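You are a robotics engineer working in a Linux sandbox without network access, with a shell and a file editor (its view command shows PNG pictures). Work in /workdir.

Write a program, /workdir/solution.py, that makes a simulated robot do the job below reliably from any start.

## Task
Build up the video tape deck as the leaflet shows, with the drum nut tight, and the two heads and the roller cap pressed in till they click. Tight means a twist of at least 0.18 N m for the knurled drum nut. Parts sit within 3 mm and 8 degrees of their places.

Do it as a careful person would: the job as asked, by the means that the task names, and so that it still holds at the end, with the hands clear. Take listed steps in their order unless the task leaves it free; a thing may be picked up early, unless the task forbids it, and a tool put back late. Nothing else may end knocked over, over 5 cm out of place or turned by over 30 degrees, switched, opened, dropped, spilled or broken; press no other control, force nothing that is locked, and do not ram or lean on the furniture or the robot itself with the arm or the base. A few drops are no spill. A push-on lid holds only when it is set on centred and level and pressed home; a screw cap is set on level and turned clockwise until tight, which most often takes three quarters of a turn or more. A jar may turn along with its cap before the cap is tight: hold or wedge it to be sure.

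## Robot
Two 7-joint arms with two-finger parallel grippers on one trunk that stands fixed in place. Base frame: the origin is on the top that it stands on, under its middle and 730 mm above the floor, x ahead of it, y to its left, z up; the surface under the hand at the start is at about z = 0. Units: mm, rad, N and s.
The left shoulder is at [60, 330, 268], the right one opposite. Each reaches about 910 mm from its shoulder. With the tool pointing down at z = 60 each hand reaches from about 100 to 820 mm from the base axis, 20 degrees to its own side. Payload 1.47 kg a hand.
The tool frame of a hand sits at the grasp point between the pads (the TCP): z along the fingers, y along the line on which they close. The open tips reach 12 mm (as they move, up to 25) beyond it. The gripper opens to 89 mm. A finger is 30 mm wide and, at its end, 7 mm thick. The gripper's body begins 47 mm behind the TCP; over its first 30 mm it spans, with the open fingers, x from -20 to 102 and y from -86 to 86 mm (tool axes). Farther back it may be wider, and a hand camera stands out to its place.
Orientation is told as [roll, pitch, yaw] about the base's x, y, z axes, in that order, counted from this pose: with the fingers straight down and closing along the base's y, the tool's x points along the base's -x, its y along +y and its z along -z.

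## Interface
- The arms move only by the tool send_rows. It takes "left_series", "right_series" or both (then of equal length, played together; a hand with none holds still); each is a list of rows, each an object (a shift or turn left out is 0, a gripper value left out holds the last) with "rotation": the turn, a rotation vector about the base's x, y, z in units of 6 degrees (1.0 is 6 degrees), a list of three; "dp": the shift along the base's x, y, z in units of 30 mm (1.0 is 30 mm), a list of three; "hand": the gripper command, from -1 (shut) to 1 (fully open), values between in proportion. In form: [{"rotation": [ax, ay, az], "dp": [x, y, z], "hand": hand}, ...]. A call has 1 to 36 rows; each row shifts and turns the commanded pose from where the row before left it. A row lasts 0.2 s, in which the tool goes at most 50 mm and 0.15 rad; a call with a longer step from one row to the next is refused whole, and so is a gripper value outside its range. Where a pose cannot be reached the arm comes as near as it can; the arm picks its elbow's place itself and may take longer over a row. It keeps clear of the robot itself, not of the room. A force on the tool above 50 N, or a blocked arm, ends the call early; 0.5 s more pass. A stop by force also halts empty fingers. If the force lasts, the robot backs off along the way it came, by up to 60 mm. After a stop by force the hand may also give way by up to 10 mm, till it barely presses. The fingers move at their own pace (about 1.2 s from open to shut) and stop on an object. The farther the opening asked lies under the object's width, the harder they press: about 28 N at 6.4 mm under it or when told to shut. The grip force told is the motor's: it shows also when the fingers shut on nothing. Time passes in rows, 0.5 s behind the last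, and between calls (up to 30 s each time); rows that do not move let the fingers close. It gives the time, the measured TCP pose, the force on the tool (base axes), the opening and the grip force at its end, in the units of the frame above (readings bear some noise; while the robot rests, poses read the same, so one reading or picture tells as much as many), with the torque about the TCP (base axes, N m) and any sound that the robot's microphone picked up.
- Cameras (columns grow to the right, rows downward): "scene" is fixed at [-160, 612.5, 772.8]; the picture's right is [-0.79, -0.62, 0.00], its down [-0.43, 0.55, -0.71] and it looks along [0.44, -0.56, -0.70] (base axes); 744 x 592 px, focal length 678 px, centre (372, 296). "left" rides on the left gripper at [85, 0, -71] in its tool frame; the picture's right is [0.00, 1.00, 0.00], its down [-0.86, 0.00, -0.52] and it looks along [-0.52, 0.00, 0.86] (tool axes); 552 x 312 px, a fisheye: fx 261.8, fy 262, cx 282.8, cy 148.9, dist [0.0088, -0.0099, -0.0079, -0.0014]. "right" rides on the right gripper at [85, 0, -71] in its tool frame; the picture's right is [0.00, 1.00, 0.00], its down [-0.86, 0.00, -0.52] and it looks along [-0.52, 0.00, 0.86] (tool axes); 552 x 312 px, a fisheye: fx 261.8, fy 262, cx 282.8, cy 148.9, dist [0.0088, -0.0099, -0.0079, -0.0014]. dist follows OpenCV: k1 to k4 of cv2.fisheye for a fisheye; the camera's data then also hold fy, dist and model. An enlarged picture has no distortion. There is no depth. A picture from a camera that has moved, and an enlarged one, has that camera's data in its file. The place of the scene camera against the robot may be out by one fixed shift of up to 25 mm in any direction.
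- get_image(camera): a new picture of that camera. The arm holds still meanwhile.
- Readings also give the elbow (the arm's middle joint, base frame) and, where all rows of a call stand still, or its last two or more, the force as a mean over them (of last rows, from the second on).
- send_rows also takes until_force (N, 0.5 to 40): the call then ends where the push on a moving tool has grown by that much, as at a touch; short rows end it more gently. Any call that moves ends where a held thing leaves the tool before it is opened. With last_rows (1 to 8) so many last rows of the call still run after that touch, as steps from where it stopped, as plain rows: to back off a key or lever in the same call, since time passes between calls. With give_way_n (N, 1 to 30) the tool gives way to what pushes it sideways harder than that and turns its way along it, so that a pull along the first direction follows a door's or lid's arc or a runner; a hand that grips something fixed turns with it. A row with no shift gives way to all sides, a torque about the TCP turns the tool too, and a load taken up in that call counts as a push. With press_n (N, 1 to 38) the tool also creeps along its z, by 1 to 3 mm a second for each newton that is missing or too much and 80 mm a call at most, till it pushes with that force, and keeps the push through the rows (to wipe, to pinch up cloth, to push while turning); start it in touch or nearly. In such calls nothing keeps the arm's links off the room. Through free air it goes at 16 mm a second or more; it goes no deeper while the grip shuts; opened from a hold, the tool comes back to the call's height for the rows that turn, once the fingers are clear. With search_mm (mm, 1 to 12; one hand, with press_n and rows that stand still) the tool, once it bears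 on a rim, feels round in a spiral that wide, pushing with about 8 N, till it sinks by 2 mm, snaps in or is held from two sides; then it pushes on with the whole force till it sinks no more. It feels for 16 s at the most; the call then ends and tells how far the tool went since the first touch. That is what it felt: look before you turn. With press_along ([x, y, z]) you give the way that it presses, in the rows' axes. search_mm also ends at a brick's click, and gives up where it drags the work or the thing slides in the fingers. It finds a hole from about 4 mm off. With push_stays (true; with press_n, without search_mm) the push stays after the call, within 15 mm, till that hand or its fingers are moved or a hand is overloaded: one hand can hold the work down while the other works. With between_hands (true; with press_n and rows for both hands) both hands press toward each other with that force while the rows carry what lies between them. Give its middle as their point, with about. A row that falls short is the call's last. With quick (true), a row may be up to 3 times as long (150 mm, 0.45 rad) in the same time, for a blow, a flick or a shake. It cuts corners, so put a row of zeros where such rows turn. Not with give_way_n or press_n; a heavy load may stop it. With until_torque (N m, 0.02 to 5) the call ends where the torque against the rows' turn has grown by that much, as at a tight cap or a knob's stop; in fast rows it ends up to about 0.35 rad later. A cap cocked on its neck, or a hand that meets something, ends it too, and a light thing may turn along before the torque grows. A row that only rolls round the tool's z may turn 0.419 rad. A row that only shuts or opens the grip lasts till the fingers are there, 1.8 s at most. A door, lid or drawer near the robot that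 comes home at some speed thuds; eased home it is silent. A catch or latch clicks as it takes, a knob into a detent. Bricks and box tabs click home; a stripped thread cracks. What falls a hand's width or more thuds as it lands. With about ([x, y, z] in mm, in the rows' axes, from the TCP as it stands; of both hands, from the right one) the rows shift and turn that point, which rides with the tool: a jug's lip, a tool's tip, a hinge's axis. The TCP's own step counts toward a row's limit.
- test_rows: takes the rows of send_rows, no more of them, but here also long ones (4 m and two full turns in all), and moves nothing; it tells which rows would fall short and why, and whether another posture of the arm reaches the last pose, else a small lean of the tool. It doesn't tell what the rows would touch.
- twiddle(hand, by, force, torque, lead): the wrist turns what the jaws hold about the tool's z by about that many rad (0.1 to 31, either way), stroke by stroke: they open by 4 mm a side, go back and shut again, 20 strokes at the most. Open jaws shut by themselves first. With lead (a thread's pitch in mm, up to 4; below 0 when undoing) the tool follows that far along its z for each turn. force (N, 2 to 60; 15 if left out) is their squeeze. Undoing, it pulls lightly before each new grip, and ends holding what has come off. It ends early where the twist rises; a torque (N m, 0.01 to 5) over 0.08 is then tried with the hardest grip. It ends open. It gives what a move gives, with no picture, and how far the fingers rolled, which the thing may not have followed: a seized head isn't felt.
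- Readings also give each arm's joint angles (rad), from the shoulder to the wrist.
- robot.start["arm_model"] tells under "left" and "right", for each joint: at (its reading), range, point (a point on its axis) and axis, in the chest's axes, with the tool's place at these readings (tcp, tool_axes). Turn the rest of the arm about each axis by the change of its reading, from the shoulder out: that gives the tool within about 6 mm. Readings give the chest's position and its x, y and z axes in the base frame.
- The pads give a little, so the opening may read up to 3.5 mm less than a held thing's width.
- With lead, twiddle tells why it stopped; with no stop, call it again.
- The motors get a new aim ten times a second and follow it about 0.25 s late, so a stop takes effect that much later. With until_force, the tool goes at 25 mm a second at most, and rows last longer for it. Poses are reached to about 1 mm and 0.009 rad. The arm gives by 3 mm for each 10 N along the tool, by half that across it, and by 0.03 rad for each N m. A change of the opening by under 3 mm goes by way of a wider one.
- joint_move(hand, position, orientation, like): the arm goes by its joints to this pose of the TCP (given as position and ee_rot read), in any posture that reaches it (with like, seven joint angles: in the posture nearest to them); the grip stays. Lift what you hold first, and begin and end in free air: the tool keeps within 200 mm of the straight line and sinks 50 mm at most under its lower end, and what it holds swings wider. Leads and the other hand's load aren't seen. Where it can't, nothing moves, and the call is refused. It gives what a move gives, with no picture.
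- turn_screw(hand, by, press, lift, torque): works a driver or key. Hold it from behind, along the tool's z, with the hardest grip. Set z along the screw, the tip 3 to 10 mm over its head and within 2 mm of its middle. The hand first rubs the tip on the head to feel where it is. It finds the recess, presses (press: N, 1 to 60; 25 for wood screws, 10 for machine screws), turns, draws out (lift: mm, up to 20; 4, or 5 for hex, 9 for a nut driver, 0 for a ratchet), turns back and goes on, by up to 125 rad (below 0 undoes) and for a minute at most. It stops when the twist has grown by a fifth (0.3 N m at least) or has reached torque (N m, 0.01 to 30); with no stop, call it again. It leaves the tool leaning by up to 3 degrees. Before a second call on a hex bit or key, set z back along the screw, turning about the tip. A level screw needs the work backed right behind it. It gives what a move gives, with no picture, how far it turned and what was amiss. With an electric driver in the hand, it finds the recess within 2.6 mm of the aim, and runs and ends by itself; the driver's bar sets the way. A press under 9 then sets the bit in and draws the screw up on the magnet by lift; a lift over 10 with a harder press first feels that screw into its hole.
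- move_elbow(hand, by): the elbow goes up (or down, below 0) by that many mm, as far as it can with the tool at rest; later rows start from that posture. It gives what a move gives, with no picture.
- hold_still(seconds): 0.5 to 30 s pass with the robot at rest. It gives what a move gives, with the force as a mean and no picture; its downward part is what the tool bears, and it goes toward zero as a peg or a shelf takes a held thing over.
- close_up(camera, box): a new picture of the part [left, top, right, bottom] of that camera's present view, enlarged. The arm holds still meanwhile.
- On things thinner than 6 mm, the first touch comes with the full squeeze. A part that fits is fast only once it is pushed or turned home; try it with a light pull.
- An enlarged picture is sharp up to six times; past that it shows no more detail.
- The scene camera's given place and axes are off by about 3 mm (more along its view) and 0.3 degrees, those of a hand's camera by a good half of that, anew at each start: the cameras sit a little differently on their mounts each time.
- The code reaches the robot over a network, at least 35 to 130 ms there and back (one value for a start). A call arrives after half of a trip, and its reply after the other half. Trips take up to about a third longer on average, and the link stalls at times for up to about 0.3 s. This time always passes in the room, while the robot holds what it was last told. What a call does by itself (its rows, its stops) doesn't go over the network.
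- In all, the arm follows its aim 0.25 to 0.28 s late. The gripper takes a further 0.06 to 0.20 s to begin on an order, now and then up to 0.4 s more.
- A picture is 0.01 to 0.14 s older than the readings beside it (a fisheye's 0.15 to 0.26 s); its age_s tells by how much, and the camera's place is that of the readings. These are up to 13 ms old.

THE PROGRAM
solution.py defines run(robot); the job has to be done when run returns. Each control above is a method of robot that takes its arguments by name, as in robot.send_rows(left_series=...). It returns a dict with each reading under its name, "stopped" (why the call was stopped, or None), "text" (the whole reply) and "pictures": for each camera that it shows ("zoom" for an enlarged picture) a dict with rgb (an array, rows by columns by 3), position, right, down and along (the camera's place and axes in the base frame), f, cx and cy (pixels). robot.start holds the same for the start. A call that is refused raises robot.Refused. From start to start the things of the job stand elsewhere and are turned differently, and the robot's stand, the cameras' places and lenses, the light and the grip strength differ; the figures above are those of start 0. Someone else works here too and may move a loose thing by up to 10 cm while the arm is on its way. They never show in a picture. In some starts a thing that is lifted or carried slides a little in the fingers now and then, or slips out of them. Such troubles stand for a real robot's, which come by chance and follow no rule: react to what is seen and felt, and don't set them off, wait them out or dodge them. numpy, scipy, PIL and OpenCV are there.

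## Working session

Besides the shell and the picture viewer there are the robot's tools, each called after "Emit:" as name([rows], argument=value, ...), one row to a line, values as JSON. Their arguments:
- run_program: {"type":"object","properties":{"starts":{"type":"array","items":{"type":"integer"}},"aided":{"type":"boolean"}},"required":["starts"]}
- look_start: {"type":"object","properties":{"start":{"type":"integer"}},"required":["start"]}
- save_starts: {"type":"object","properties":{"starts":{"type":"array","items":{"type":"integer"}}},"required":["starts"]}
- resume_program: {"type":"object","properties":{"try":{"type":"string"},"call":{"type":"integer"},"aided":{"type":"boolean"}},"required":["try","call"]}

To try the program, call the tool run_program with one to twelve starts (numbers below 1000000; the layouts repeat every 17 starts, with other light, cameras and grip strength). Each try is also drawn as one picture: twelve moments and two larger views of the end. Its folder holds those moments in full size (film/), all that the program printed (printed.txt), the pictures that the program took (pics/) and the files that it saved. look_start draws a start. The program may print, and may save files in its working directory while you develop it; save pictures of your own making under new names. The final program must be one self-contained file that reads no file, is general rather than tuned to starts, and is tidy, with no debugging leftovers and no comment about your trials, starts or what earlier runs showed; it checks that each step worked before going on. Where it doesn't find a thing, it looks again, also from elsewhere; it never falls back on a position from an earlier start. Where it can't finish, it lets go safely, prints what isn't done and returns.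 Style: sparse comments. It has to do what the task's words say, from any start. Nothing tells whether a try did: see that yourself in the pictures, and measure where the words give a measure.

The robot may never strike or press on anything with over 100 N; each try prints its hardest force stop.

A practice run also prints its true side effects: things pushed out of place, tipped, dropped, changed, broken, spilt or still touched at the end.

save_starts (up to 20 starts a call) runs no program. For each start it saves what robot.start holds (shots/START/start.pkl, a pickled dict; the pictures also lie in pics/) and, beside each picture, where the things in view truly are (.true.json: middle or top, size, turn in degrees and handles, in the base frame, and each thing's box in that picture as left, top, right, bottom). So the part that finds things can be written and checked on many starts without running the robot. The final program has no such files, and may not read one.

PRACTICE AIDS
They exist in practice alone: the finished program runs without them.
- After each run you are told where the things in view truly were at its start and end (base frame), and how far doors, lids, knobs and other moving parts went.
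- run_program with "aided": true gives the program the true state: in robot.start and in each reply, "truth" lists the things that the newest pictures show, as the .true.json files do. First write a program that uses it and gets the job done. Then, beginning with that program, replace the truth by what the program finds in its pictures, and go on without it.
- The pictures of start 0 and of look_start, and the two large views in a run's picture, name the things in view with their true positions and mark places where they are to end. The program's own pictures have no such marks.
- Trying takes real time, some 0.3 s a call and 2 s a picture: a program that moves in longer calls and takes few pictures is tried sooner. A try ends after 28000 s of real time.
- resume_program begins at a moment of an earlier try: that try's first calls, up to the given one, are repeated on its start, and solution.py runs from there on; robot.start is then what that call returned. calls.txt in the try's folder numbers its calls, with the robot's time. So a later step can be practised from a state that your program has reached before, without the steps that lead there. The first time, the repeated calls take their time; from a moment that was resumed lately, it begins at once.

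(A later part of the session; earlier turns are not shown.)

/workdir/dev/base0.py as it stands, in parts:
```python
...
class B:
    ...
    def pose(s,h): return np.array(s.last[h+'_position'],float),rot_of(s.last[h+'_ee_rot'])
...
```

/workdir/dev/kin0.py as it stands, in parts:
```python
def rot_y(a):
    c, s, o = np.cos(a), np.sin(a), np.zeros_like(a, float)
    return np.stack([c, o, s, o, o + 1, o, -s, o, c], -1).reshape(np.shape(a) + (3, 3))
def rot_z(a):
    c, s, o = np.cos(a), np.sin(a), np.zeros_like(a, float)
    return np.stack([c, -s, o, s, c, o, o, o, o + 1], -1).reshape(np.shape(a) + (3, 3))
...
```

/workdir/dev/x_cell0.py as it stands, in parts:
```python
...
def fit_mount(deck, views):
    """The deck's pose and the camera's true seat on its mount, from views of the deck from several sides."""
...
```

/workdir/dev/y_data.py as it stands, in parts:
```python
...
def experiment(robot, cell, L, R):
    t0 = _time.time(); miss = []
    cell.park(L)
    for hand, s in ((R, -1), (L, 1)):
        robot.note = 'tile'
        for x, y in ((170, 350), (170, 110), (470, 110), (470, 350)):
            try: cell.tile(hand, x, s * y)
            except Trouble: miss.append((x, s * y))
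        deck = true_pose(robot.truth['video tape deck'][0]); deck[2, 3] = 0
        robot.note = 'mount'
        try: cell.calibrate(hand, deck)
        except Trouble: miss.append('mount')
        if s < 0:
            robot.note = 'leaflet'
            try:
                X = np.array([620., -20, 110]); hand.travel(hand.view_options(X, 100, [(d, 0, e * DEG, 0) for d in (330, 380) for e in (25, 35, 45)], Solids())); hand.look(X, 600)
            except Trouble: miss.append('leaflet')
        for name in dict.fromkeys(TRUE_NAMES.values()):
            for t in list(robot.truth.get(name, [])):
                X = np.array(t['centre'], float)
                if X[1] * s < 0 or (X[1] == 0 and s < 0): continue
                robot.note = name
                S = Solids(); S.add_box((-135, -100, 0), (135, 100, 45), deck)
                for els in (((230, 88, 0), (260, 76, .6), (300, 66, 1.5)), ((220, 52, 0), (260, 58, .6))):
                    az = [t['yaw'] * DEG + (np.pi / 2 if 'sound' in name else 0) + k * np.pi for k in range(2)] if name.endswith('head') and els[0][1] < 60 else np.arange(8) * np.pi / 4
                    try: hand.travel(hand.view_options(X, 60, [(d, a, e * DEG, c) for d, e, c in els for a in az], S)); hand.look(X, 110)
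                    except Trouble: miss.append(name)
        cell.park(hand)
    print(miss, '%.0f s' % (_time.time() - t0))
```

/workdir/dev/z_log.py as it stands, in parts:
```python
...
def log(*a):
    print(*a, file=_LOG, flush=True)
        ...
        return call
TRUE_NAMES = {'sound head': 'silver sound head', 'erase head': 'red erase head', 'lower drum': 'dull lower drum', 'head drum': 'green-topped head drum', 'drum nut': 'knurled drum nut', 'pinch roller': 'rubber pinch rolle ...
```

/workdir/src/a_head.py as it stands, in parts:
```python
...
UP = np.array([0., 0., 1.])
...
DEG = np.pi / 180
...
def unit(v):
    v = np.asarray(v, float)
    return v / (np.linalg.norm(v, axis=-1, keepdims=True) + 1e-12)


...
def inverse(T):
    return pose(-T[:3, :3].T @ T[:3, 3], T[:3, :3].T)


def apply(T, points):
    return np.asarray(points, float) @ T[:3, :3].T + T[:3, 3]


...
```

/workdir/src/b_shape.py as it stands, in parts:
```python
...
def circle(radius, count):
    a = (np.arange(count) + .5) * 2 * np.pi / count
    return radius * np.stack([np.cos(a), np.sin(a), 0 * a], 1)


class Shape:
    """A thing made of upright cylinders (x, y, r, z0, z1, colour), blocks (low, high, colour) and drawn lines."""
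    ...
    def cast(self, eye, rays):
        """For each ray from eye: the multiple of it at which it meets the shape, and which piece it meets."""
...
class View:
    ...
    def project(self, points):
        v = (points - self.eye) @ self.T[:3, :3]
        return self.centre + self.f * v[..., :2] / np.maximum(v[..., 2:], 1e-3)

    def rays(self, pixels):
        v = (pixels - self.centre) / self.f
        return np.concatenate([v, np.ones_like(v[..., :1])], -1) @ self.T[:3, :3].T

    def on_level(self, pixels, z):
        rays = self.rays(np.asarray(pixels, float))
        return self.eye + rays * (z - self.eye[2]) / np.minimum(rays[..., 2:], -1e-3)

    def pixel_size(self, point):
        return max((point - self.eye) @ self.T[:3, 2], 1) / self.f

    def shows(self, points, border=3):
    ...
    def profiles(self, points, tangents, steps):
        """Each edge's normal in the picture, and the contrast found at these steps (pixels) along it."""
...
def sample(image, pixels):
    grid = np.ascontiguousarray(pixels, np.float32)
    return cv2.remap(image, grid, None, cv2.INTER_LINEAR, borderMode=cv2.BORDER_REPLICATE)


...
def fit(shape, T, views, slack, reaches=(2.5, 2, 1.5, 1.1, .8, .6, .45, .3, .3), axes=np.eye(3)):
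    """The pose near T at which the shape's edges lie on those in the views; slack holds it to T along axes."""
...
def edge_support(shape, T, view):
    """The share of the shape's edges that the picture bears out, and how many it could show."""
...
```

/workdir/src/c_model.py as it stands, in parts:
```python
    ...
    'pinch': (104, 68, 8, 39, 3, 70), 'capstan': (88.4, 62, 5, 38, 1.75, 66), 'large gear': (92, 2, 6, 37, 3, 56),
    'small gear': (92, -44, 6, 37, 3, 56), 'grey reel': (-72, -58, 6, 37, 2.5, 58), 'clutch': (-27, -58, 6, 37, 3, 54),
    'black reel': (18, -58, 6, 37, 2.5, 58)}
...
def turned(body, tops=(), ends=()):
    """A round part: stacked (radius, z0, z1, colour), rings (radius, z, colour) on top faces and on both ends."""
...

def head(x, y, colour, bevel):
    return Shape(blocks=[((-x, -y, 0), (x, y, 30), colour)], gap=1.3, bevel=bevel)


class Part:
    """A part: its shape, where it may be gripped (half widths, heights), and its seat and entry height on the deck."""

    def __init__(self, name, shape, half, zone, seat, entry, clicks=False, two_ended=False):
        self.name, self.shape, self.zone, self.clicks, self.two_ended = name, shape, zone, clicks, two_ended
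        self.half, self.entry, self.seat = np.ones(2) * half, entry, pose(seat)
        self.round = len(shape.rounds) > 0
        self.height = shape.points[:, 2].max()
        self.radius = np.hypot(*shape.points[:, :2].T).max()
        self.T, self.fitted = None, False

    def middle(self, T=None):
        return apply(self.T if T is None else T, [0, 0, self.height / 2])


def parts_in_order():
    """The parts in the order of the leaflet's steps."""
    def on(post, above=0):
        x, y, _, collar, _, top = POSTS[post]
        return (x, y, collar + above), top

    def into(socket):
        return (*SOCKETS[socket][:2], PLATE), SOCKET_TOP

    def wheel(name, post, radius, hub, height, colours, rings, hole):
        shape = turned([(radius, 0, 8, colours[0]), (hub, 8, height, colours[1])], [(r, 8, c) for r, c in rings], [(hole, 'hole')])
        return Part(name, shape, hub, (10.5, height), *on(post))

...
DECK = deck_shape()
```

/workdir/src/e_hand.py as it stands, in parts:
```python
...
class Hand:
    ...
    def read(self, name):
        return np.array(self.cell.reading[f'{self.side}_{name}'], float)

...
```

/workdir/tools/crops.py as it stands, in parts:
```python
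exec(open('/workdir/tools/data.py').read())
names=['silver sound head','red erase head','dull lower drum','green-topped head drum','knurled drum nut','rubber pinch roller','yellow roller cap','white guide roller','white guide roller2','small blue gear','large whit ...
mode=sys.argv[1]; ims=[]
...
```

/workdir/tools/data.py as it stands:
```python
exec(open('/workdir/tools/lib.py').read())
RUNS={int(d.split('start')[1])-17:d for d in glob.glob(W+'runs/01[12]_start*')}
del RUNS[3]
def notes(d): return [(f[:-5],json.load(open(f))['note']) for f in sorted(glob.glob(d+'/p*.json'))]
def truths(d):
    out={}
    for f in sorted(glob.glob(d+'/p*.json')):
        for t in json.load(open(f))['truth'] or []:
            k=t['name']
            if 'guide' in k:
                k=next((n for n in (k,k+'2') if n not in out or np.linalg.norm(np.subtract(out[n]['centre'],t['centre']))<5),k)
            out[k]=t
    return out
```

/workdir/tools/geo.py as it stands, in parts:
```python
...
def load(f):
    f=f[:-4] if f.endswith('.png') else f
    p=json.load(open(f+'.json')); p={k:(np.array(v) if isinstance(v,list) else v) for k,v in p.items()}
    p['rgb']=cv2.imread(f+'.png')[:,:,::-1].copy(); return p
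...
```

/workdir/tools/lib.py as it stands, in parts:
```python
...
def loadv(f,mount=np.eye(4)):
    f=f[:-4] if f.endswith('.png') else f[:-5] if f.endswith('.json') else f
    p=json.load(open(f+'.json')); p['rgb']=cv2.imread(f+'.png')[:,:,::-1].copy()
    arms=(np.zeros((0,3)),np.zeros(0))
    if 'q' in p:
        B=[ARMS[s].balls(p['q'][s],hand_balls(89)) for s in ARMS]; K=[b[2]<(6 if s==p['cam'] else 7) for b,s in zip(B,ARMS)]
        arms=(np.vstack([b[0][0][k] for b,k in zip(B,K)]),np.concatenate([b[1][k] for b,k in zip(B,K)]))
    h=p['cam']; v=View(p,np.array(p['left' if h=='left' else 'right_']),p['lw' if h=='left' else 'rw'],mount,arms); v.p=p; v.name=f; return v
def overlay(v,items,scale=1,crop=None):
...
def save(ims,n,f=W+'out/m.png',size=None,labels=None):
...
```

View /workdir/out/m.png

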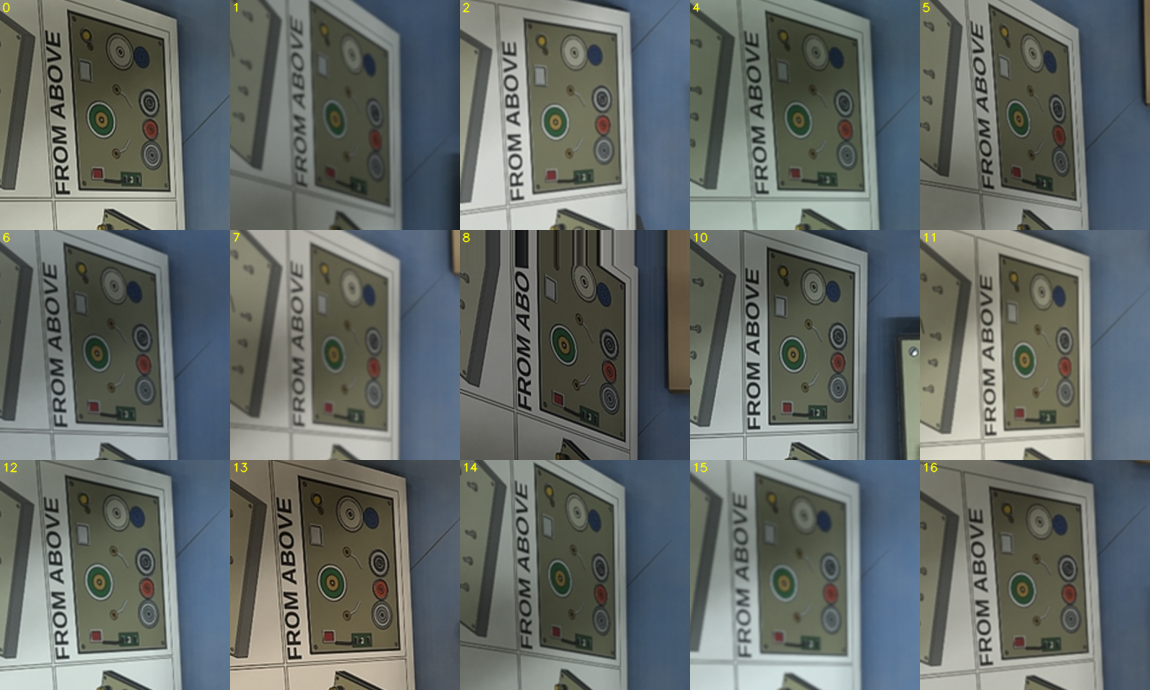

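```bash
cd /workdir; cat > tools/gt.py <<'EOF'
exec(open('/workdir/tools/data.py').read())
exec(open('/workdir/dev/x_cell0.py').read())
TRUE_NAMES = {'sound head': 'silver sound head', 'erase head': 'red erase head', 'lower drum': 'dull lower drum', 'head drum': 'green-topped head drum', 'drum nut': 'knurled drum nut', 'pinch roller': 'rubber pinch roller', 'roller cap': 'yellow roller cap', 'guide roller': 'white guide roller', 'small gear': 'small blue gear', 'large gear': 'large white gear', 'clutch wheel': 'orange clutch wheel', 'black reel': 'black reel table', 'grey reel': 'grey reel table'}
GT={}
for k in sorted(RUNS):
    N=notes(RUNS[k]); T=truths(RUNS[k]); mounts={}
    for cam in ('right','left'):
        vs=[v for v in (loadv(f) for f,n in N if n=='mount') if v.p['cam']==cam]
        t=next(t for v in vs for t in v.p['truth'] if t['name']=='video tape deck')
        deck,mounts[cam]=fit_mount(pose([*t['centre'][:2],0],rot_z(t['yaw']*DEG)),vs)
    G=GT[k]=dict(mounts=mounts,deck=deck,parts=[],truth=T); seen=0; line=[]
    for part in parts_in_order():
        name=TRUE_NAMES[part.name]
        t=T[name+('2' if 'guide' in name and seen else '')]; seen+='guide' in name
        X=np.array(t['centre'],float)
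        vs=[loadv(f,mounts[json.load(open(f+'.json'))['cam']]) for f,n in N if n==name]
        vs=[v for v in vs if np.linalg.norm(v.project(X)-276)<100]
        Rs=[]
        if t['tilt']==0: Rs=[rot_z(t['yaw']*DEG)]
        else: Rs=[rot_z(a)@rot_y(t['tilt']*DEG)@rot_z(b) for a in np.arange(36)*10*DEG for b in ([0] if part.round else [0,np.pi/2])]
        best=(0,None)
        for R in Rs:
            T0=pose(X-R@[0,0,part.height/2],R)
            if not vs: best=(0,T0); break
            T1=fit(part.shape,T0,vs,[2,2,1,.03,.03,.1],reaches=(1.5,1.1,.8,.6,.45,.3))
            s=sum(np.prod(edge_support(part.shape,T1,v)) for v in vs)
            if s>best[0]: best=(s,T1)
        G['parts'].append(dict(T=best[1],views=[v.name for v in vs],t=t))
        line.append('%s%s'%('/'.join('%d'%(100*edge_support(part.shape,best[1],v)[0]) for v in vs),('(t%d,%.1f)'%(t['tilt'],np.linalg.norm(part.middle(best[1])-X)) if t['tilt'] or np.linalg.norm(part.middle(best[1])-X)>1.3 else '')))
    print(k,' '.join(line),flush=True)
pickle.dump(GT,open(W+'out/gt.pkl','wb'))
EOF
time python3 tools/gt.py
```

```text
0 96(t90,0.9) 77 86/82 77/81 55/52 80/76 60/61 82/80 75/82 51/40 47/38 46/59 58/63 51/52(t20,1.1)
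1 94 81 84/77 90/85(t13,0.6) 61/66(t45,0.6) 63/70 59/56 76/73(t0,1.6) 78/80 38/40  37/55(t0,1.6) 59/58 52/47
2 62 73/77 90/81 87/86 57/53 80/75 58/56 69/77 71/77 38/40 38/33 48/58 61/63 50/49
4 65/79 80 88/84 86/87(t10,0.4) 56/58 74/78 65/59 84/75 84/76 42/40 40/36 54/53(t25,2.4) 61/61 49/46(t19,0.3)
5 95 88 87/81 83/77 56/49 55/68(t90,1.0) 57/54 72/69(t90,0.4) 76/79 40/42 39/34 55/53(t25,0.9) 65/63 48/50
6 94/73(t0,1.5) 80(t90,0.9) 81/86 85/67 56/57 82/74 51/56 72/77 75/76(t0,1.5) 34/39(t35,0.8) 44/37 51/56 63/57 55/52
7 96 83/59 87/83 80/70 54/56 68/73 47/57 75/77 72/73 36/41(t29,0.6) 32/32(t11,0.8) 38/49(t14,1.1) 61/59 55/44
8 96 81 87/83 91/84 59/55 73/77 57/58 81/72(t0,1.6) 79/79 53/39 43/40 45/53(t17,1.4) 62/62 58/54(t13,0.5)
10 59/64(t0,1.4) 85 77/79(t18,0.5) 84/78 59/56 74/79 66/58 74/72 76/76(t0,1.4) 51/40 34/39(t0,2.8) 47/60 62/63 54/47
11 74 92(t90,1.2) 80/88(t15,0.5) 86/79 53/53 74/70 54/56 70/81 75/82 44/43 41/35 51/58 59/61 51/50
12 93(t90,0.9) 76/79 85/81 81/87 57/54 68/60(t90,0.3) 55/56 73/80 74/80 50/38 37/37 45/52(t20,1.2) 59/57 55/55
13 64 76/75 87/82 83/76 55/52 80/78 60/58 75/79 71/65(t90,0.5) 51/41 45/38 52/58(t0,1.4) 59/62 58/50
14 97 84 85/82(t18,0.7) 83/65 54/53 82/78 59/59 79/74 66/78 50/41 41/36 36/55 63/60 50/47
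15 77/61 72/88 85/79 88/86 55/56 75/76 63/54 80/78(t0,1.3) 82/78 46/36 32/30 42/50(t27,1.6) 61/56 49/46
16 72/66 85 91/80 90/74 60/65(t44,1.2) 81/79 56/57 78/73 76/80 38/40(t27,0.4) 31/34 55/55(t0,2.3) 59/61 51/51
real	0m43.272s
user	0m42.851s
sys	0m0.504s
```

```bash
cd /workdir; cat >> tools/data.py <<'EOF'
if os.path.exists(W+'out/gt.pkl'): GT=pickle.load(open(W+'out/gt.pkl','rb'))
def gview(k,f): return loadv(f,GT[k]['mounts'][json.load(open(f+'.json'))['cam']])
EOF
cat > /tmp/a.py <<'EOF'
exec(open('/workdir/tools/data.py').read())
P=parts_in_order(); ims=[]
for i,k in ((4,1),(6,10),(9,8),(10,8),(11,13),(12,13)):
    g=GT[k]['parts'][i]
    for f in g['views']:
        v=gview(k,f); ims.append(overlay(v,[(P[i].shape,g['T'])],3,(P[i].middle(g['T']),P[i].radius*2.3+4)))
save(ims,4,size=370)
EOF
python3 /tmp/a.py
```

```text
(no output)
```

View /workdir/out/m.png

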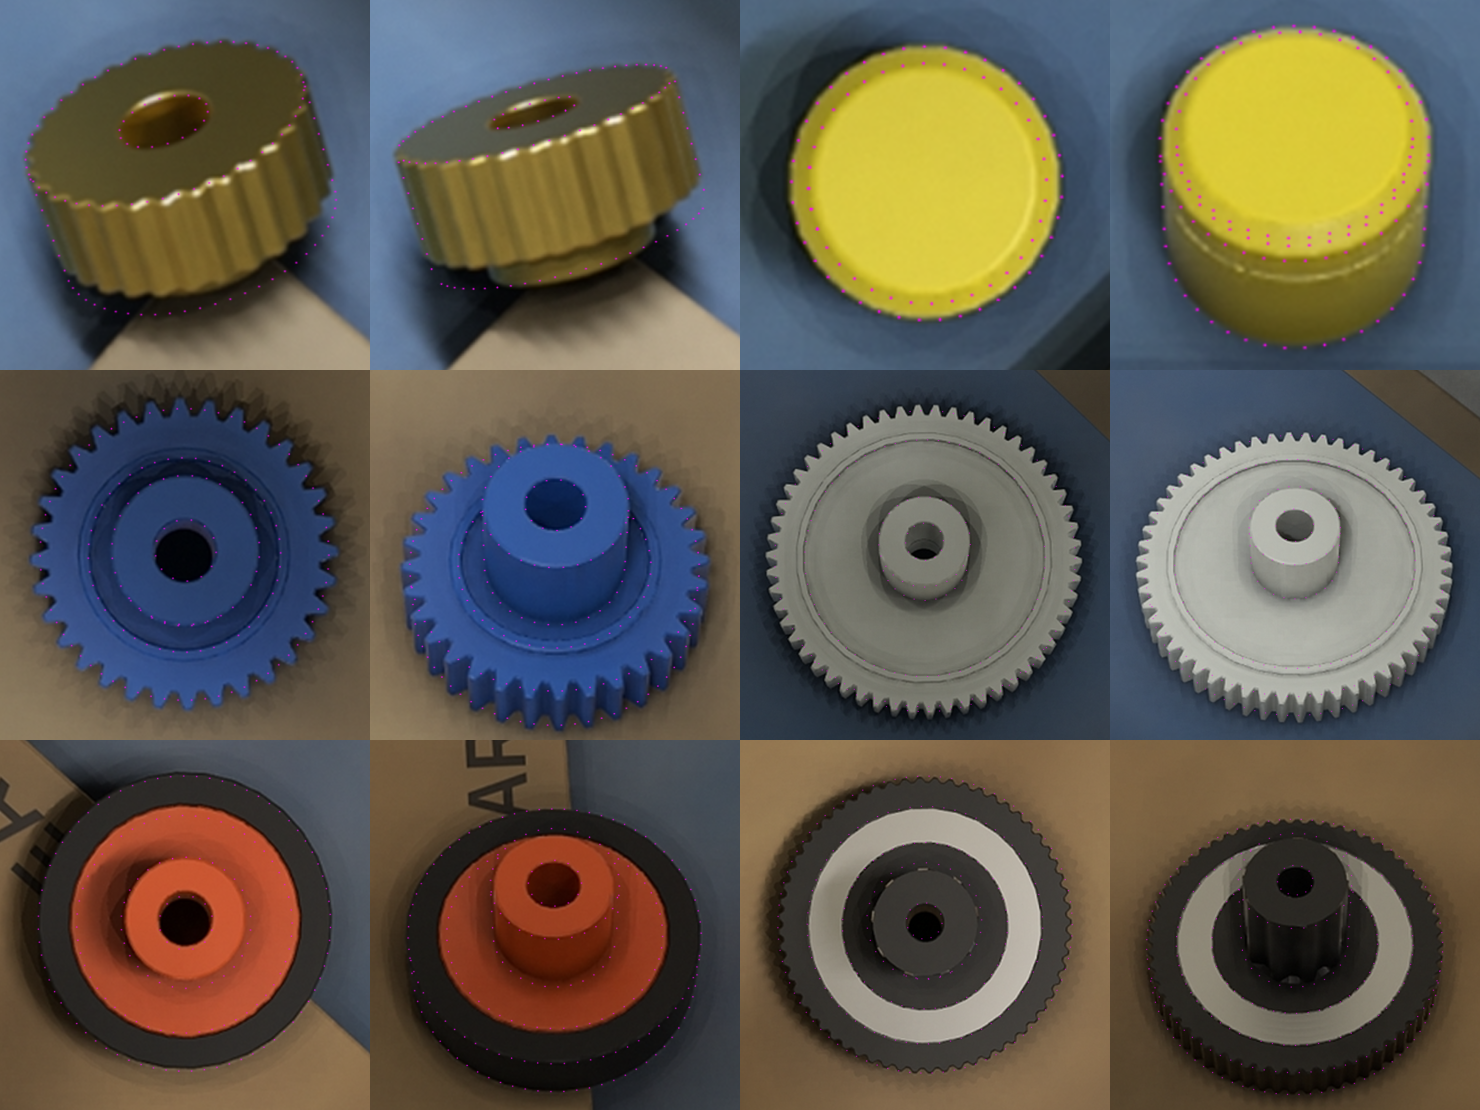

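```bash
cd /workdir; cat > /tmp/a.py <<'EOF'
exec(open('/workdir/tools/data.py').read())
P=parts_in_order()
for i in (2,3,4,5,6,7,9,10,11,12,13):
    part=P[i]; rs=np.arange(1.5,part.radius+2,.1); zs=np.arange(-1,part.height+2,.25); acc=np.zeros((len(zs),len(rs))); n=0
    for k in GT:
        g=GT[k]['parts'][i]; t=g['t']
        if t['tilt'] or len(g['views'])<2: continue
        vs=[gview(k,f) for f in g['views']]
        T=pose([*t['centre'][:2],round(t['foot_top_z'][0]/9)*9]); T=fit(part.shape,T,vs[:1],[2,2,.01,1e-4,1e-4,.01])
        ring=circle(1,40); tang=np.cross(UP,ring)
        for v in vs[1:]:
            pts=apply(T,(rs[None,:,None,None]*ring+zs[:,None,None,None]*UP))
            flat=pts.reshape(-1,3); tg=np.broadcast_to(tang,pts.shape).reshape(-1,3)
            c=np.concatenate([v.profiles(flat[a:a+30000],tg[a:a+30000],np.zeros(1))[1] for a in range(0,len(flat),30000)]).reshape(pts.shape[:-1])
            acc+=(c/(c+.08)).mean(-1); n+=1
    acc/=n; pk=(acc==ndimage.maximum_filter(acc,(9,9)))
    L=sorted([(acc[a,b],rs[b],zs[a]) for a,b in zip(*np.nonzero(pk))])[::-1][:9]
    print(part.name,n,' '.join('r%.1f,z%.1f:%d'%(r,z,100*s) for s,r,z in L),flush=True)
EOF
time python3 /tmp/a.py
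```

```text
lower drum 12 r4.4,z18.0:84 r20.0,z18.2:79 r8.9,z18.2:78 r28.8,z18.0:71 r6.7,z14.0:39 r28.8,z6.0:37 r30.0,z3.8:35 r1.7,z13.5:35 r29.1,z1.2:33
head drum 13 r23.9,z16.5:68 r28.9,z15.8:64 r11.0,z16.2:63 r4.5,z16.0:49 r27.2,z11.8:37 r30.5,z7.0:33 r29.6,z8.2:33 r28.9,z9.5:33 r3.4,z14.2:32
drum nut 13 r4.5,z14.0:68 r13.2,z14.2:38 r1.8,z9.5:32 r13.2,z0.5:30 r13.7,z6.0:24 r15.1,z10.2:23 r9.0,z6.5:22 r4.8,z-0.5:20 r6.1,z1.8:18
pinch roller 13 r5.4,z22.2:77 r3.3,z21.0:74 r10.9,z22.2:61 r2.0,z18.8:51 r10.6,z0.0:42 r8.4,z17.2:29 r7.1,z15.2:23 r11.1,z13.5:23 r3.8,z10.0:21
roller cap 15 r7.9,z10.8:67 r6.7,z12.8:43 r9.9,z7.0:38 r8.0,z0.5:35 r1.5,z-0.2:20 r3.2,z2.5:17 r2.0,z4.8:7 r2.9,z6.2:7 r1.8,z13.2:1
guide roller 14 r7.3,z24.5:68 r3.4,z24.8:64 r2.4,z23.2:56 r7.3,z1.8:49 r6.5,z3.0:47 r6.4,z20.0:40 r5.4,z18.5:34 r4.7,z19.8:31 r9.2,z5.5:29
small gear 12 r3.3,z19.8:74 r7.9,z19.5:52 r10.9,z8.8:40 r9.3,z10.2:32 r5.8,z15.8:32 r10.5,z15.2:31 r11.4,z14.0:30 r18.4,z1.5:28 r17.3,z-1.0:28
large gear 13 r3.3,z19.8:63 r22.5,z7.2:43 r7.9,z19.8:43 r2.0,z17.5:36 r10.4,z15.8:30 r28.7,z-1.0:29 r8.7,z11.5:28 r8.2,z7.5:27 r9.6,z10.2:26
clutch wheel 9 r15.0,z9.0:74 r3.3,z20.0:72 r7.6,z20.0:56 r19.2,z8.8:55 r19.5,z1.8:48 r21.0,z5.2:47 r1.9,z17.5:40 r16.6,z12.5:40 r11.0,z15.0:38
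black reel 15 r2.8,z26.0:82 r19.9,z8.5:75 r14.0,z8.5:68 r8.2,z26.2:53 r24.9,z0.0:39 r26.6,z4.5:39 r16.7,z14.0:37 r5.6,z21.5:30 r21.7,z12.5:30
grey reel 12 r2.8,z26.0:78 r19.6,z8.2:49 r8.2,z26.0:45 r14.3,z8.5:43 r24.9,z8.0:37 r27.0,z4.0:30 r25.3,z6.0:29 r25.8,z0.8:28 r5.6,z21.5:28
real	0m27.137s
user	0m26.610s
sys	0m0.684s
```

```bash
cd /workdir; cat > /tmp/a.py <<'EOF'
exec(open('/workdir/tools/data.py').read())
P=parts_in_order(); ims=[];lab=[]
for i in (0,1):
  for k in GT:
    g=GT[k]['parts'][i]
    for f in g['views']:
        v=gview(k,f); e=apply(inverse(g['T']),v.eye)
        for s in (1,-1):
            a,z=np.meshgrid(np.arange(-15,15,.2),np.arange(32,-2,-.2))
            pts=np.stack([a,0*a+s*9,z],-1) if i==0 else np.stack([0*a+s*7,a,z],-1)
            if s*unit(e-[0,0,15])[1-i]>.5:
                im=sample(v.rgb,v.project(apply(g['T'],pts))); im[10::25,:6]=255; im[:4,::25]=255
                ims.append(im); lab.append('%d %+d t%d'%(k,s,g['t']['tilt']))
save(ims,9,labels=lab)
EOF
python3 /tmp/a.py
```

```text
(no output)
```

View /workdir/out/m.png

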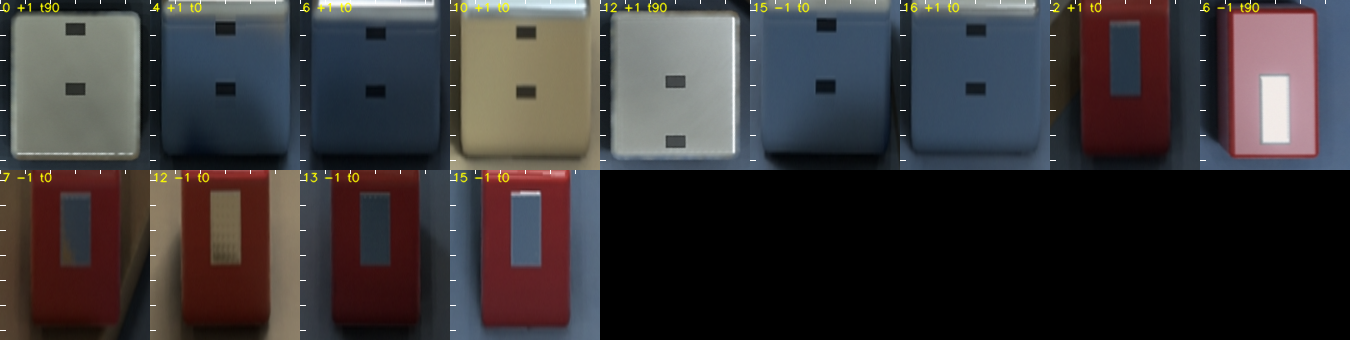

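```bash
cd /workdir; python3 - <<'EOF'
s=open('src/c_model.py').read()
a=s.index("def head(x, y"); b=s.index("class Part:")
s=s[:a]+'''def head(half, colour, bevel, face, marks):
    """A block with the same marks (half width, z0, z1, colour) on both faces across the axis face."""
    blocks = [((-half[0], -half[1], 0), (*half, 30), colour)]
    for wide, z0, z1, paint in marks:
        for side in (-1, 1):
            low, high = np.array([-wide, -wide, z0]), np.array([wide, wide, z1])
            low[face], high[face] = side * half[face] + np.array([-.02, .02])
            blocks.append((low, high, paint))
    return Shape(blocks=blocks, gap=1.3, bevel=bevel)


'''+s[b:]
a=s.index("    def wheel(name"); b=s.index("DECK = ")
s=s[:a]+'''    def wheel(name, disc, hub, rings, hole):
        shape = turned([(disc[0], 0, *disc[1:]), (hub[0], disc[1], *hub[1:])], [(r, disc[1], c) for r, c in rings], [(hole, 'hole')])
        return Part(name, shape, hub[0], (11, hub[1]), *on(name))

    sound = head((13, 9), 'mirror', 1.8, 1, [(2., 13.2, 15.6, 'black'), (2., 25.2, 27.6, 'black')])
    erase = head((7, 9), 'red', 1.3, 0, [(3., 13, 27.4, 'mirror')])
    lower = turned([(28.9, 0, 18, 'steel')], [(20, 18, 'orange'), (8.9, 18, 'steel')], [(4.4, 'hole')])
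    upper = turned([(28.9, 0, 16, 'mirror')], [(24, 16, 'green'), (11, 16, 'mirror')], [(4.5, 'hole')])
    nut = turned([(7.5, 0, 4, 'brass'), (13.2, 4, 14, 'brass')], [], [(4.5, 'hole')])
    pinch = turned([(10.8, 0, 22, 'black')], [], [(5.4, 'brass'), (3.5, 'hole')])
    cap = turned([(8, 0, 10.6, 'yellow'), (6.7, 10.6, 12, 'yellow')])
    guide = turned([(7.4, 0, 2.3, 'brass'), (6.5, 2.3, 22.7, 'ivory'), (7.4, 22.7, 25, 'brass')], [], [(3.3, 'hole')])
    return [
        Part('sound head', sound, (13, 9), (14, 30), *into('sound'), clicks=True),
        Part('erase head', erase, (7, 9), (14, 30), *into('erase'), clicks=True),
        Part('lower drum', lower, 29, (4, 18), *on('drum')),
        Part('head drum', upper, 29, (4, 16), *on('drum', 18)),
        Part('drum nut', nut, 13, (4, 14), *on('drum', 34)),
        Part('pinch roller', pinch, 11, (6, 22), *on('pinch'), two_ended=True),
        Part('roller cap', cap, 8, (3, 11), *on('pinch', 22), clicks=True),
        Part('guide roller', guide, 7.5, (8, 25), *on('left guide'), two_ended=True),
        Part('guide roller', guide, 7.5, (8, 25), *on('right guide'), two_ended=True),
        wheel('small gear', (16.7, 8, 'blue'), (7.9, 20, 'blue'), [(11, 'blue')], 3.3),
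        wheel('large gear', (27.5, 8, 'ivory'), (7.9, 20, 'ivory'), [(22.2, 'ivory')], 3.3),
        wheel('clutch wheel', (19.3, 8.8, 'black'), (7.7, 20, 'orange'), [(15, 'orange')], 3.3),
        wheel('black reel', (24.9, 8.3, 'black'), (8.3, 26, 'black'), [(19.9, 'steel'), (14, 'black')], 2.8),
        wheel('grey reel', (24.9, 8.3, 'grey'), (8.3, 26, 'grey'), [(19.9, 'steel'), (14, 'grey')], 2.8)]


'''+s[b:]
open('src/c_model.py','w').write(s)
s=open('tools/gt.py').read()
s=s.replace("s=sum(np.prod(edge_support(part.shape,T1,v)) for v in vs)","s=sum(np.prod(edge_support(part.shape,T1,v)) for v in vs)")
s=s.replace("T0,vs,[2,2,1,.03,.03,.1]","T0,vs,[2,2,.4,.03,.03,.1] if t['tilt'] else [2,2,.4,.003,.003,.1]")
open('tools/gt.py','w').write(s)
EOF
python3 tools/gt.py | head -16
cat > tools/col.py <<'EOF'
exec(open('/workdir/tools/data.py').read())
P=parts_in_order(); rng=np.random.default_rng(0); S={}
def add(c,rgb,ref,n=150):
    if len(rgb): S.setdefault(c,[]).append(np.log(rgb[rng.integers(len(rgb),size=n)]+8.)-np.log(ref+8))
for k in GT:
    G=GT[k]; T=G['truth']; N=notes(RUNS[k]); V=[(gview(k,f),n) for f,n in N if n!='leaflet']
    boards=[(inverse(pose([*t['centre'][:2],0],rot_z(t['yaw']*DEG))),np.array(t['size'][:2])/2) for n,t in T.items() if 'board' in n]
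    def ground(v):
        px=rng.uniform(3,548,(3000,2)); X=v.on_level(px,0); ok=v.shows(X)&(abs(X[:,1]+20)<430)&(X[:,0]>0)&(X[:,0]<680)&~((X[:,0]>470)&(abs(X[:,1]-T['tape deck leaflet']['centre'][1])<280))
        ok&=(abs(apply(inverse(G['deck']),X)[:,:2])>[155,120]).any(1)&~((X[:,0]<160)&(abs(abs(X[:,1])-330)<100))&~((X[:,0]<140)&(abs(X[:,1])<80))
        for p,g in zip(P,G['parts']): ok&=np.linalg.norm(X-p.middle(g['T']),axis=1)>p.radius+20
        d=np.min([(abs(apply(B,X)[:,:2])-h).max(1) for B,h in boards],0); c=sample(v.rgb,px[None])[0].astype(float)
        return c[ok&(d>8)],c[ok&(d<-8)]
    gr=[ground(v) for v,n in V]
    ref={cam:np.median(np.vstack([g[0] for g,(v,n) in zip(gr,V) if n=='tile' and v.p['cam']==cam]),0) for cam in ('left','right')}
    print(k,ref['left'],ref['right'],[int(np.median(g[0][:,2])) for g,(v,n) in zip(gr,V) if len(g[0])>100 and v.p['cam']=='right'][:16])
    G['ref']=ref
    for (v,n),g in zip(V,gr):
        r=ref[v.p['cam']]
        add('mat',g[0],r,len(g[0])//10); add('wood',g[1],r,len(g[1])//10)
        px=rng.uniform(3,548,(2000,2)); I=inverse(G['deck']); t,pc=DECK.cast(apply(I,v.eye),v.rays(px)@I[:3,:3].T); m=np.isfinite(t)&(DECK.colours[pc]=='plate')
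        m[m]=v.shows(v.on_level(px[m],34)); add('plate',sample(v.rgb,px[None])[0][m].astype(float),r,m.sum()//4)
        for p,gp in zip(P,G['parts']):
            X=p.middle(gp['T'])
            if not v.shows(X[None],20)[0]: continue
            px=v.project(X)+rng.uniform(-1,1,(1200,2))*(p.radius+8)/v.pixel_size(X); I=inverse(gp['T'])
            pcs=[]
            for d in ((0,0),(1,1),(-1,1),(1,-1),(-1,-1)):
                t,pc=p.shape.cast(apply(I,v.eye),v.rays(px+np.array(d)*.7/v.pixel_size(X))@I[:3,:3].T); pcs.append(np.where(np.isfinite(t),p.shape.colours[pc],''))
            same=(np.array(pcs)==pcs[0]).all(0)&v.shows(v.on_level(px,X[2])); c=sample(v.rgb,px[None])[0].astype(float)
            for col in set(p.shape.colours): add(col+':'+p.name,c[same&(pcs[0]==col)],r,60)
S={c:np.vstack(x) for c,x in S.items()}; pickle.dump(S,open(W+'out/col.pkl','wb')); pickle.dump(GT,open(W+'out/gt.pkl','wb'))
EOF
python3 tools/col.py
```

```text
Traceback (most recent call last):
  File "/workdir/tools/gt.py", line 12, in <module>
    for part in parts_in_order():
                ~~~~~~~~~~~~~~^^
  File "/workdir/src/c_model.py", line 95, in parts_in_order
    wheel('clutch wheel', (19.3, 8.8, 'black'), (7.7, 20, 'orange'), [(15, 'orange')], 3.3),
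    ~~~~~^^^^^^^^^^^^^^^^^^^^^^^^^^^^^^^^^^^^^^^^^^^^^^^^^^^^^^^^^^^^^^^^^^^^^^^^^^^^^^^^^^
  File "/workdir/src/c_model.py", line 73, in wheel
    return Part(name, shape, hub[0], (11, hub[1]), *on(name))
                                                    ~~^^^^^^
  File "/workdir/src/c_model.py", line 65, in on
    x, y, _, collar, _, top = POSTS[post]
                              ~~~~~^^^^^^
KeyError: 'clutch wheel'
Traceback (most recent call last):
  File "/workdir/tools/col.py", line 2, in <module>
    P=parts_in_order(); rng=np.random.default_rng(0); S={}
  File "/workdir/src/c_model.py", line 95, in parts_in_order
    wheel('clutch wheel', (19.3, 8.8, 'black'), (7.7, 20, 'orange'), [(15, 'orange')], 3.3),
    ~~~~~^^^^^^^^^^^^^^^^^^^^^^^^^^^^^^^^^^^^^^^^^^^^^^^^^^^^^^^^^^^^^^^^^^^^^^^^^^^^^^^^^^
  File "/workdir/src/c_model.py", line 73, in wheel
    return Part(name, shape, hub[0], (11, hub[1]), *on(name))
                                                    ~~^^^^^^
  File "/workdir/src/c_model.py", line 65, in on
    x, y, _, collar, _, top = POSTS[post]
                              ~~~~~^^^^^^
KeyError: 'clutch wheel'
```

```bash
cd /workdir; sed -i "s/'clutch': (-27/'clutch wheel': (-27/" src/c_model.py; python3 tools/gt.py | head -16; python3 tools/col.py
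cat > /tmp/a.py <<'EOF'
exec(open('/workdir/tools/lib.py').read())
S=pickle.load(open(W+'out/col.pkl','rb')); ims=[];lab=[]
for c in sorted(S):
    if c.startswith('hole') or not len(S[c]): continue
    x=S[c]; u=x[:,0]-x[:,2]; w=x[:,1]-(x[:,0]+x[:,2])/2; l=x.mean(1)
    h1=np.histogram2d(-l,u,bins=(100,140),range=[[-1.6,1.7],[-1.2,3.2]])[0]; h2=np.histogram2d(-w,u,bins=(70,140),range=[[-1,1],[-1.2,3.2]])[0]
    h=np.vstack([h1,h2]); im=cv2.applyColorMap((255*np.log1p(h/len(x)*3000).clip(0,5)/5).astype(np.uint8),cv2.COLORMAP_INFERNO)[:,:,::-1].copy()
    im[:,38]|=60; im[100]|=200; im[48]|=60; im[135]|=60; im[:,0]|=200; im[0]|=200
    ims.append(im); lab.append(c)
save(ims,9,labels=lab)
EOF
python3 /tmp/a.py
```

```text
0 96(t90,0.7) 72 90/86 79/83 60/55 80/75 75/65 84/81 88/82 53/41 47/38 79/79 68/69 57/56(t20,0.8)
1 93 86 90/77 90/84(t13,0.5) 72/78(t45,0.5) 63/67 73/64 88/74 90/83 39/40  70/71 66/63 58/52
2 70 68/77 94/83 88/86 59/58 79/72 70/61 85/77 89/81 38/39 42/31 70/71 69/70 58/52
4 62/80 82 93/87 86/87(t10,0.5) 53/60 72/76 79/62 86/78 85/77 41/40 42/34 70/70(t25,0.8) 70/66 54/49(t19,0.4)
5 93 88 90/83 86/77 54/52 56/68(t90,0.7) 66/59 67/67(t90,0.4) 86/78 42/40 44/34 73/73(t25,0.8) 71/70 57/55
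6 95/76 78(t90,1.0) 88/88 87/67 61/58 79/74 61/58 85/75 87/77 33/44(t35,0.9) 44/35 80/76 69/63 63/55
7 96 83/64 91/84 80/71 52/58 67/71 50/58 87/80 87/77 37/40(t29,0.5) 34/32(t11,0.7) 60/71(t14,1.1) 67/63 63/49
8 95 81 92/86 93/86 60/57 74/76 63/65 83/74 84/76 54/40 45/38 63/75(t17,0.5) 72/69 62/61(t13,0.4)
10 59/65 86 79/79(t18,0.4) 84/76 62/59 73/76 81/65 84/76 79/80 55/39 36/39 74/75 71/70 62/51
11 79 90(t90,0.9) 84/91(t15,0.5) 87/78 59/56 74/68 64/58 86/79 76/80 43/41 43/34 75/73 67/68 60/53
12 93(t90,0.8) 80/81 90/84 84/88 57/54 69/63(t90,0.2) 68/60 92/78 92/80 52/39 43/36 65/75(t20,0.8) 70/66 64/60
13 63 77/79 92/85 85/78 56/58 78/76 72/60 88/80 59/62(t90,0.6) 54/39 48/39 69/70 69/70 63/54
14 97 90 87/82(t18,0.7) 86/67 59/58 81/77 74/63 85/76 74/82 51/40 44/36 66/73 70/66 59/51
15 93/60 73/87 88/82 89/86 59/58 71/72 76/57 84/79 83/78 47/35 38/29 60/70(t27,0.8) 69/61 58/52
16 77/68 85 94/81 88/73 62/76(t44,1.0) 76/74 62/61 87/77 87/82 40/41(t27,0.3) 34/33 67/66 66/67 60/57
0 [ 85. 107. 126.] [ 82. 101. 118.] [121, 124, 106, 105, 96, 111, 115, 112, 122, 95, 113, 110, 116, 115, 83, 107]
1 [ 81. 100. 124.] [ 89. 115. 143.] [147, 144, 140, 135, 121, 128, 152, 130, 151, 151, 139]
2 [ 85. 108. 134.] [ 92. 115. 142.] [149, 154, 122, 140, 106, 106, 132, 119, 157, 124, 148, 144, 132, 106, 128, 138]
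4 [ 82. 106. 131.] [ 91. 122. 147.] [143, 156, 126, 146, 149, 117, 150, 141, 156, 157, 134, 107, 159, 102, 148, 115]
5 [ 80.  94. 112.] [ 86. 107. 130.] [155, 134, 116, 130, 113, 101, 120, 134, 157, 125, 135, 133, 133, 130, 133, 113]
6 [ 73.  93. 119.] [ 81. 104. 136.] [139, 142, 126, 132, 98, 112, 121, 127, 106, 131, 116, 126, 123, 120, 84, 73]
7 [ 87. 103. 123.] [ 93. 113. 138.] [141, 129, 137, 154, 98, 92, 123, 110, 133, 121, 156, 148, 128, 140, 109, 128]
8 [ 69.  86. 108.] [ 82. 101. 126.] [134, 130, 106, 124, 93, 92, 109, 102, 122, 109, 67, 65, 76, 99, 98, 103]
10 [ 79. 106. 137.] [ 95. 123. 155.] [168, 162, 127, 148, 131, 130, 154, 158, 112, 130, 125, 129, 163, 156, 88, 91]
11 [ 79.  93. 107.] [ 94. 113. 132.] [143, 137, 129, 129, 100, 94, 114, 119, 73, 69, 94, 113, 143, 124, 114, 112]
12 [ 85. 106. 129.] [ 80. 104. 130.] [158, 127, 145, 129, 108, 108, 150, 125, 136, 126, 102, 101, 152, 121, 122, 94]
13 [69. 80. 91.] [ 84.  95. 106.] [102, 107, 109, 109, 94, 94, 97, 98, 97, 81, 111, 88, 113, 109, 107]
14 [ 73.  91. 109.] [ 76.  97. 119.] [114, 121, 114, 125, 121, 104, 104, 105, 131, 120, 123, 118, 137, 111, 74, 85]
15 [ 83. 104. 127.] [ 87. 114. 144.] [162, 141, 155, 144, 110, 103, 134, 153, 149, 161, 157, 128, 114, 97, 162, 132]
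16 [ 70.  87. 107.] [ 94. 116. 142.] [112, 145, 101, 143, 110, 97, 122, 96, 130, 144, 84, 76, 119, 140, 78, 135]
```

View /workdir/out/m.png

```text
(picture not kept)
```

```bash
cd /workdir; cat > /tmp/a.py <<'EOF'
exec(open('/workdir/tools/lib.py').read())
S=pickle.load(open(W+'out/col.pkl','rb'))
G={}
for c,x in S.items():
    k=c.split(':')[0]
    if c=='orange:lower drum': k='amber'
    if c in('mirror:erase head','black:sound head'): continue
    if len(x): G.setdefault(k,[]).append(x)
for k,xs in G.items():
    x=np.vstack(xs); f=np.c_[x[:,0]-x[:,2],x[:,1]-(x[:,0]+x[:,2])/2,x.mean(1)]
    wt=np.ones(len(f))
    for it in range(30):
        m=(wt[:,None]*f).sum(0)/wt.sum(); C=((f-m).T*wt)@(f-m)/len(f)
        d=((f-m)@np.linalg.inv(C)*(f-m)).sum(1); wt=(4+3)/(4+d)
    sl=C[0,1]/C[0,0]
    print("%-7s u %.2f±%.2f w %.2f slope %.2f ±%.3f l %.2f±%.2f  corr(u,l) %.2f n %d"%(k,m[0],C[0,0]**.5,m[1],sl,(C[1,1]-sl**2*C[0,0])**.5,m[2],C[2,2]**.5,C[0,2]/(C[0,0]*C[2,2])**.5,len(f)))
EOF
python3 /tmp/a.py
```

```text
mat     u 0.01±0.04 w 0.00 slope 0.04 ±0.008 l -0.04±0.19  corr(u,l) -0.45 n 37112
wood    u 0.75±0.04 w 0.06 slope 0.14 ±0.007 l 0.11±0.19  corr(u,l) -0.70 n 35403
hole    u 0.71±0.66 w 0.09 slope 0.13 ±0.131 l -1.12±0.73  corr(u,l) 0.02 n 40020
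brass   u 1.20±0.18 w 0.26 slope 0.28 ±0.018 l 0.04±0.40  corr(u,l) -0.53 n 15600
black   u 0.36±0.05 w 0.01 slope 0.04 ±0.017 l -0.88±0.28  corr(u,l) -0.24 n 11700
blue    u -0.49±0.15 w -0.05 slope -0.11 ±0.014 l -0.36±0.26  corr(u,l) 0.18 n 3600
steel   u 0.36±0.03 w 0.02 slope 0.18 ±0.010 l 0.38±0.19  corr(u,l) -0.54 n 10560
grey    u 0.31±0.02 w 0.02 slope 0.17 ±0.008 l 0.11±0.26  corr(u,l) -0.25 n 3660
plate   u 0.57±0.04 w 0.10 slope 0.41 ±0.009 l 0.33±0.20  corr(u,l) -0.82 n 27578
ivory   u 0.46±0.09 w 0.05 slope 0.14 ±0.009 l 0.24±0.33  corr(u,l) -0.28 n 9420
orange  u 1.48±0.21 w -0.17 slope 0.08 ±0.021 l -0.25±0.28  corr(u,l) -0.63 n 3780
yellow  u 1.62±0.13 w 0.50 slope 0.45 ±0.012 l 0.01±0.20  corr(u,l) -0.20 n 3660
mirror  u 0.38±0.12 w 0.02 slope 0.10 ±0.012 l 0.37±0.32  corr(u,l) -0.03 n 7380
red     u 1.05±0.18 w -0.32 slope -0.23 ±0.048 l -0.17±0.40  corr(u,l) -0.65 n 3420
amber   u 1.72±0.15 w 0.07 slope 0.05 ±0.019 l -0.09±0.28  corr(u,l) -0.65 n 3540
green   u 0.18±0.04 w 0.46 slope -1.51 ±0.068 l -0.05±0.20  corr(u,l) -0.03 n 3900
```

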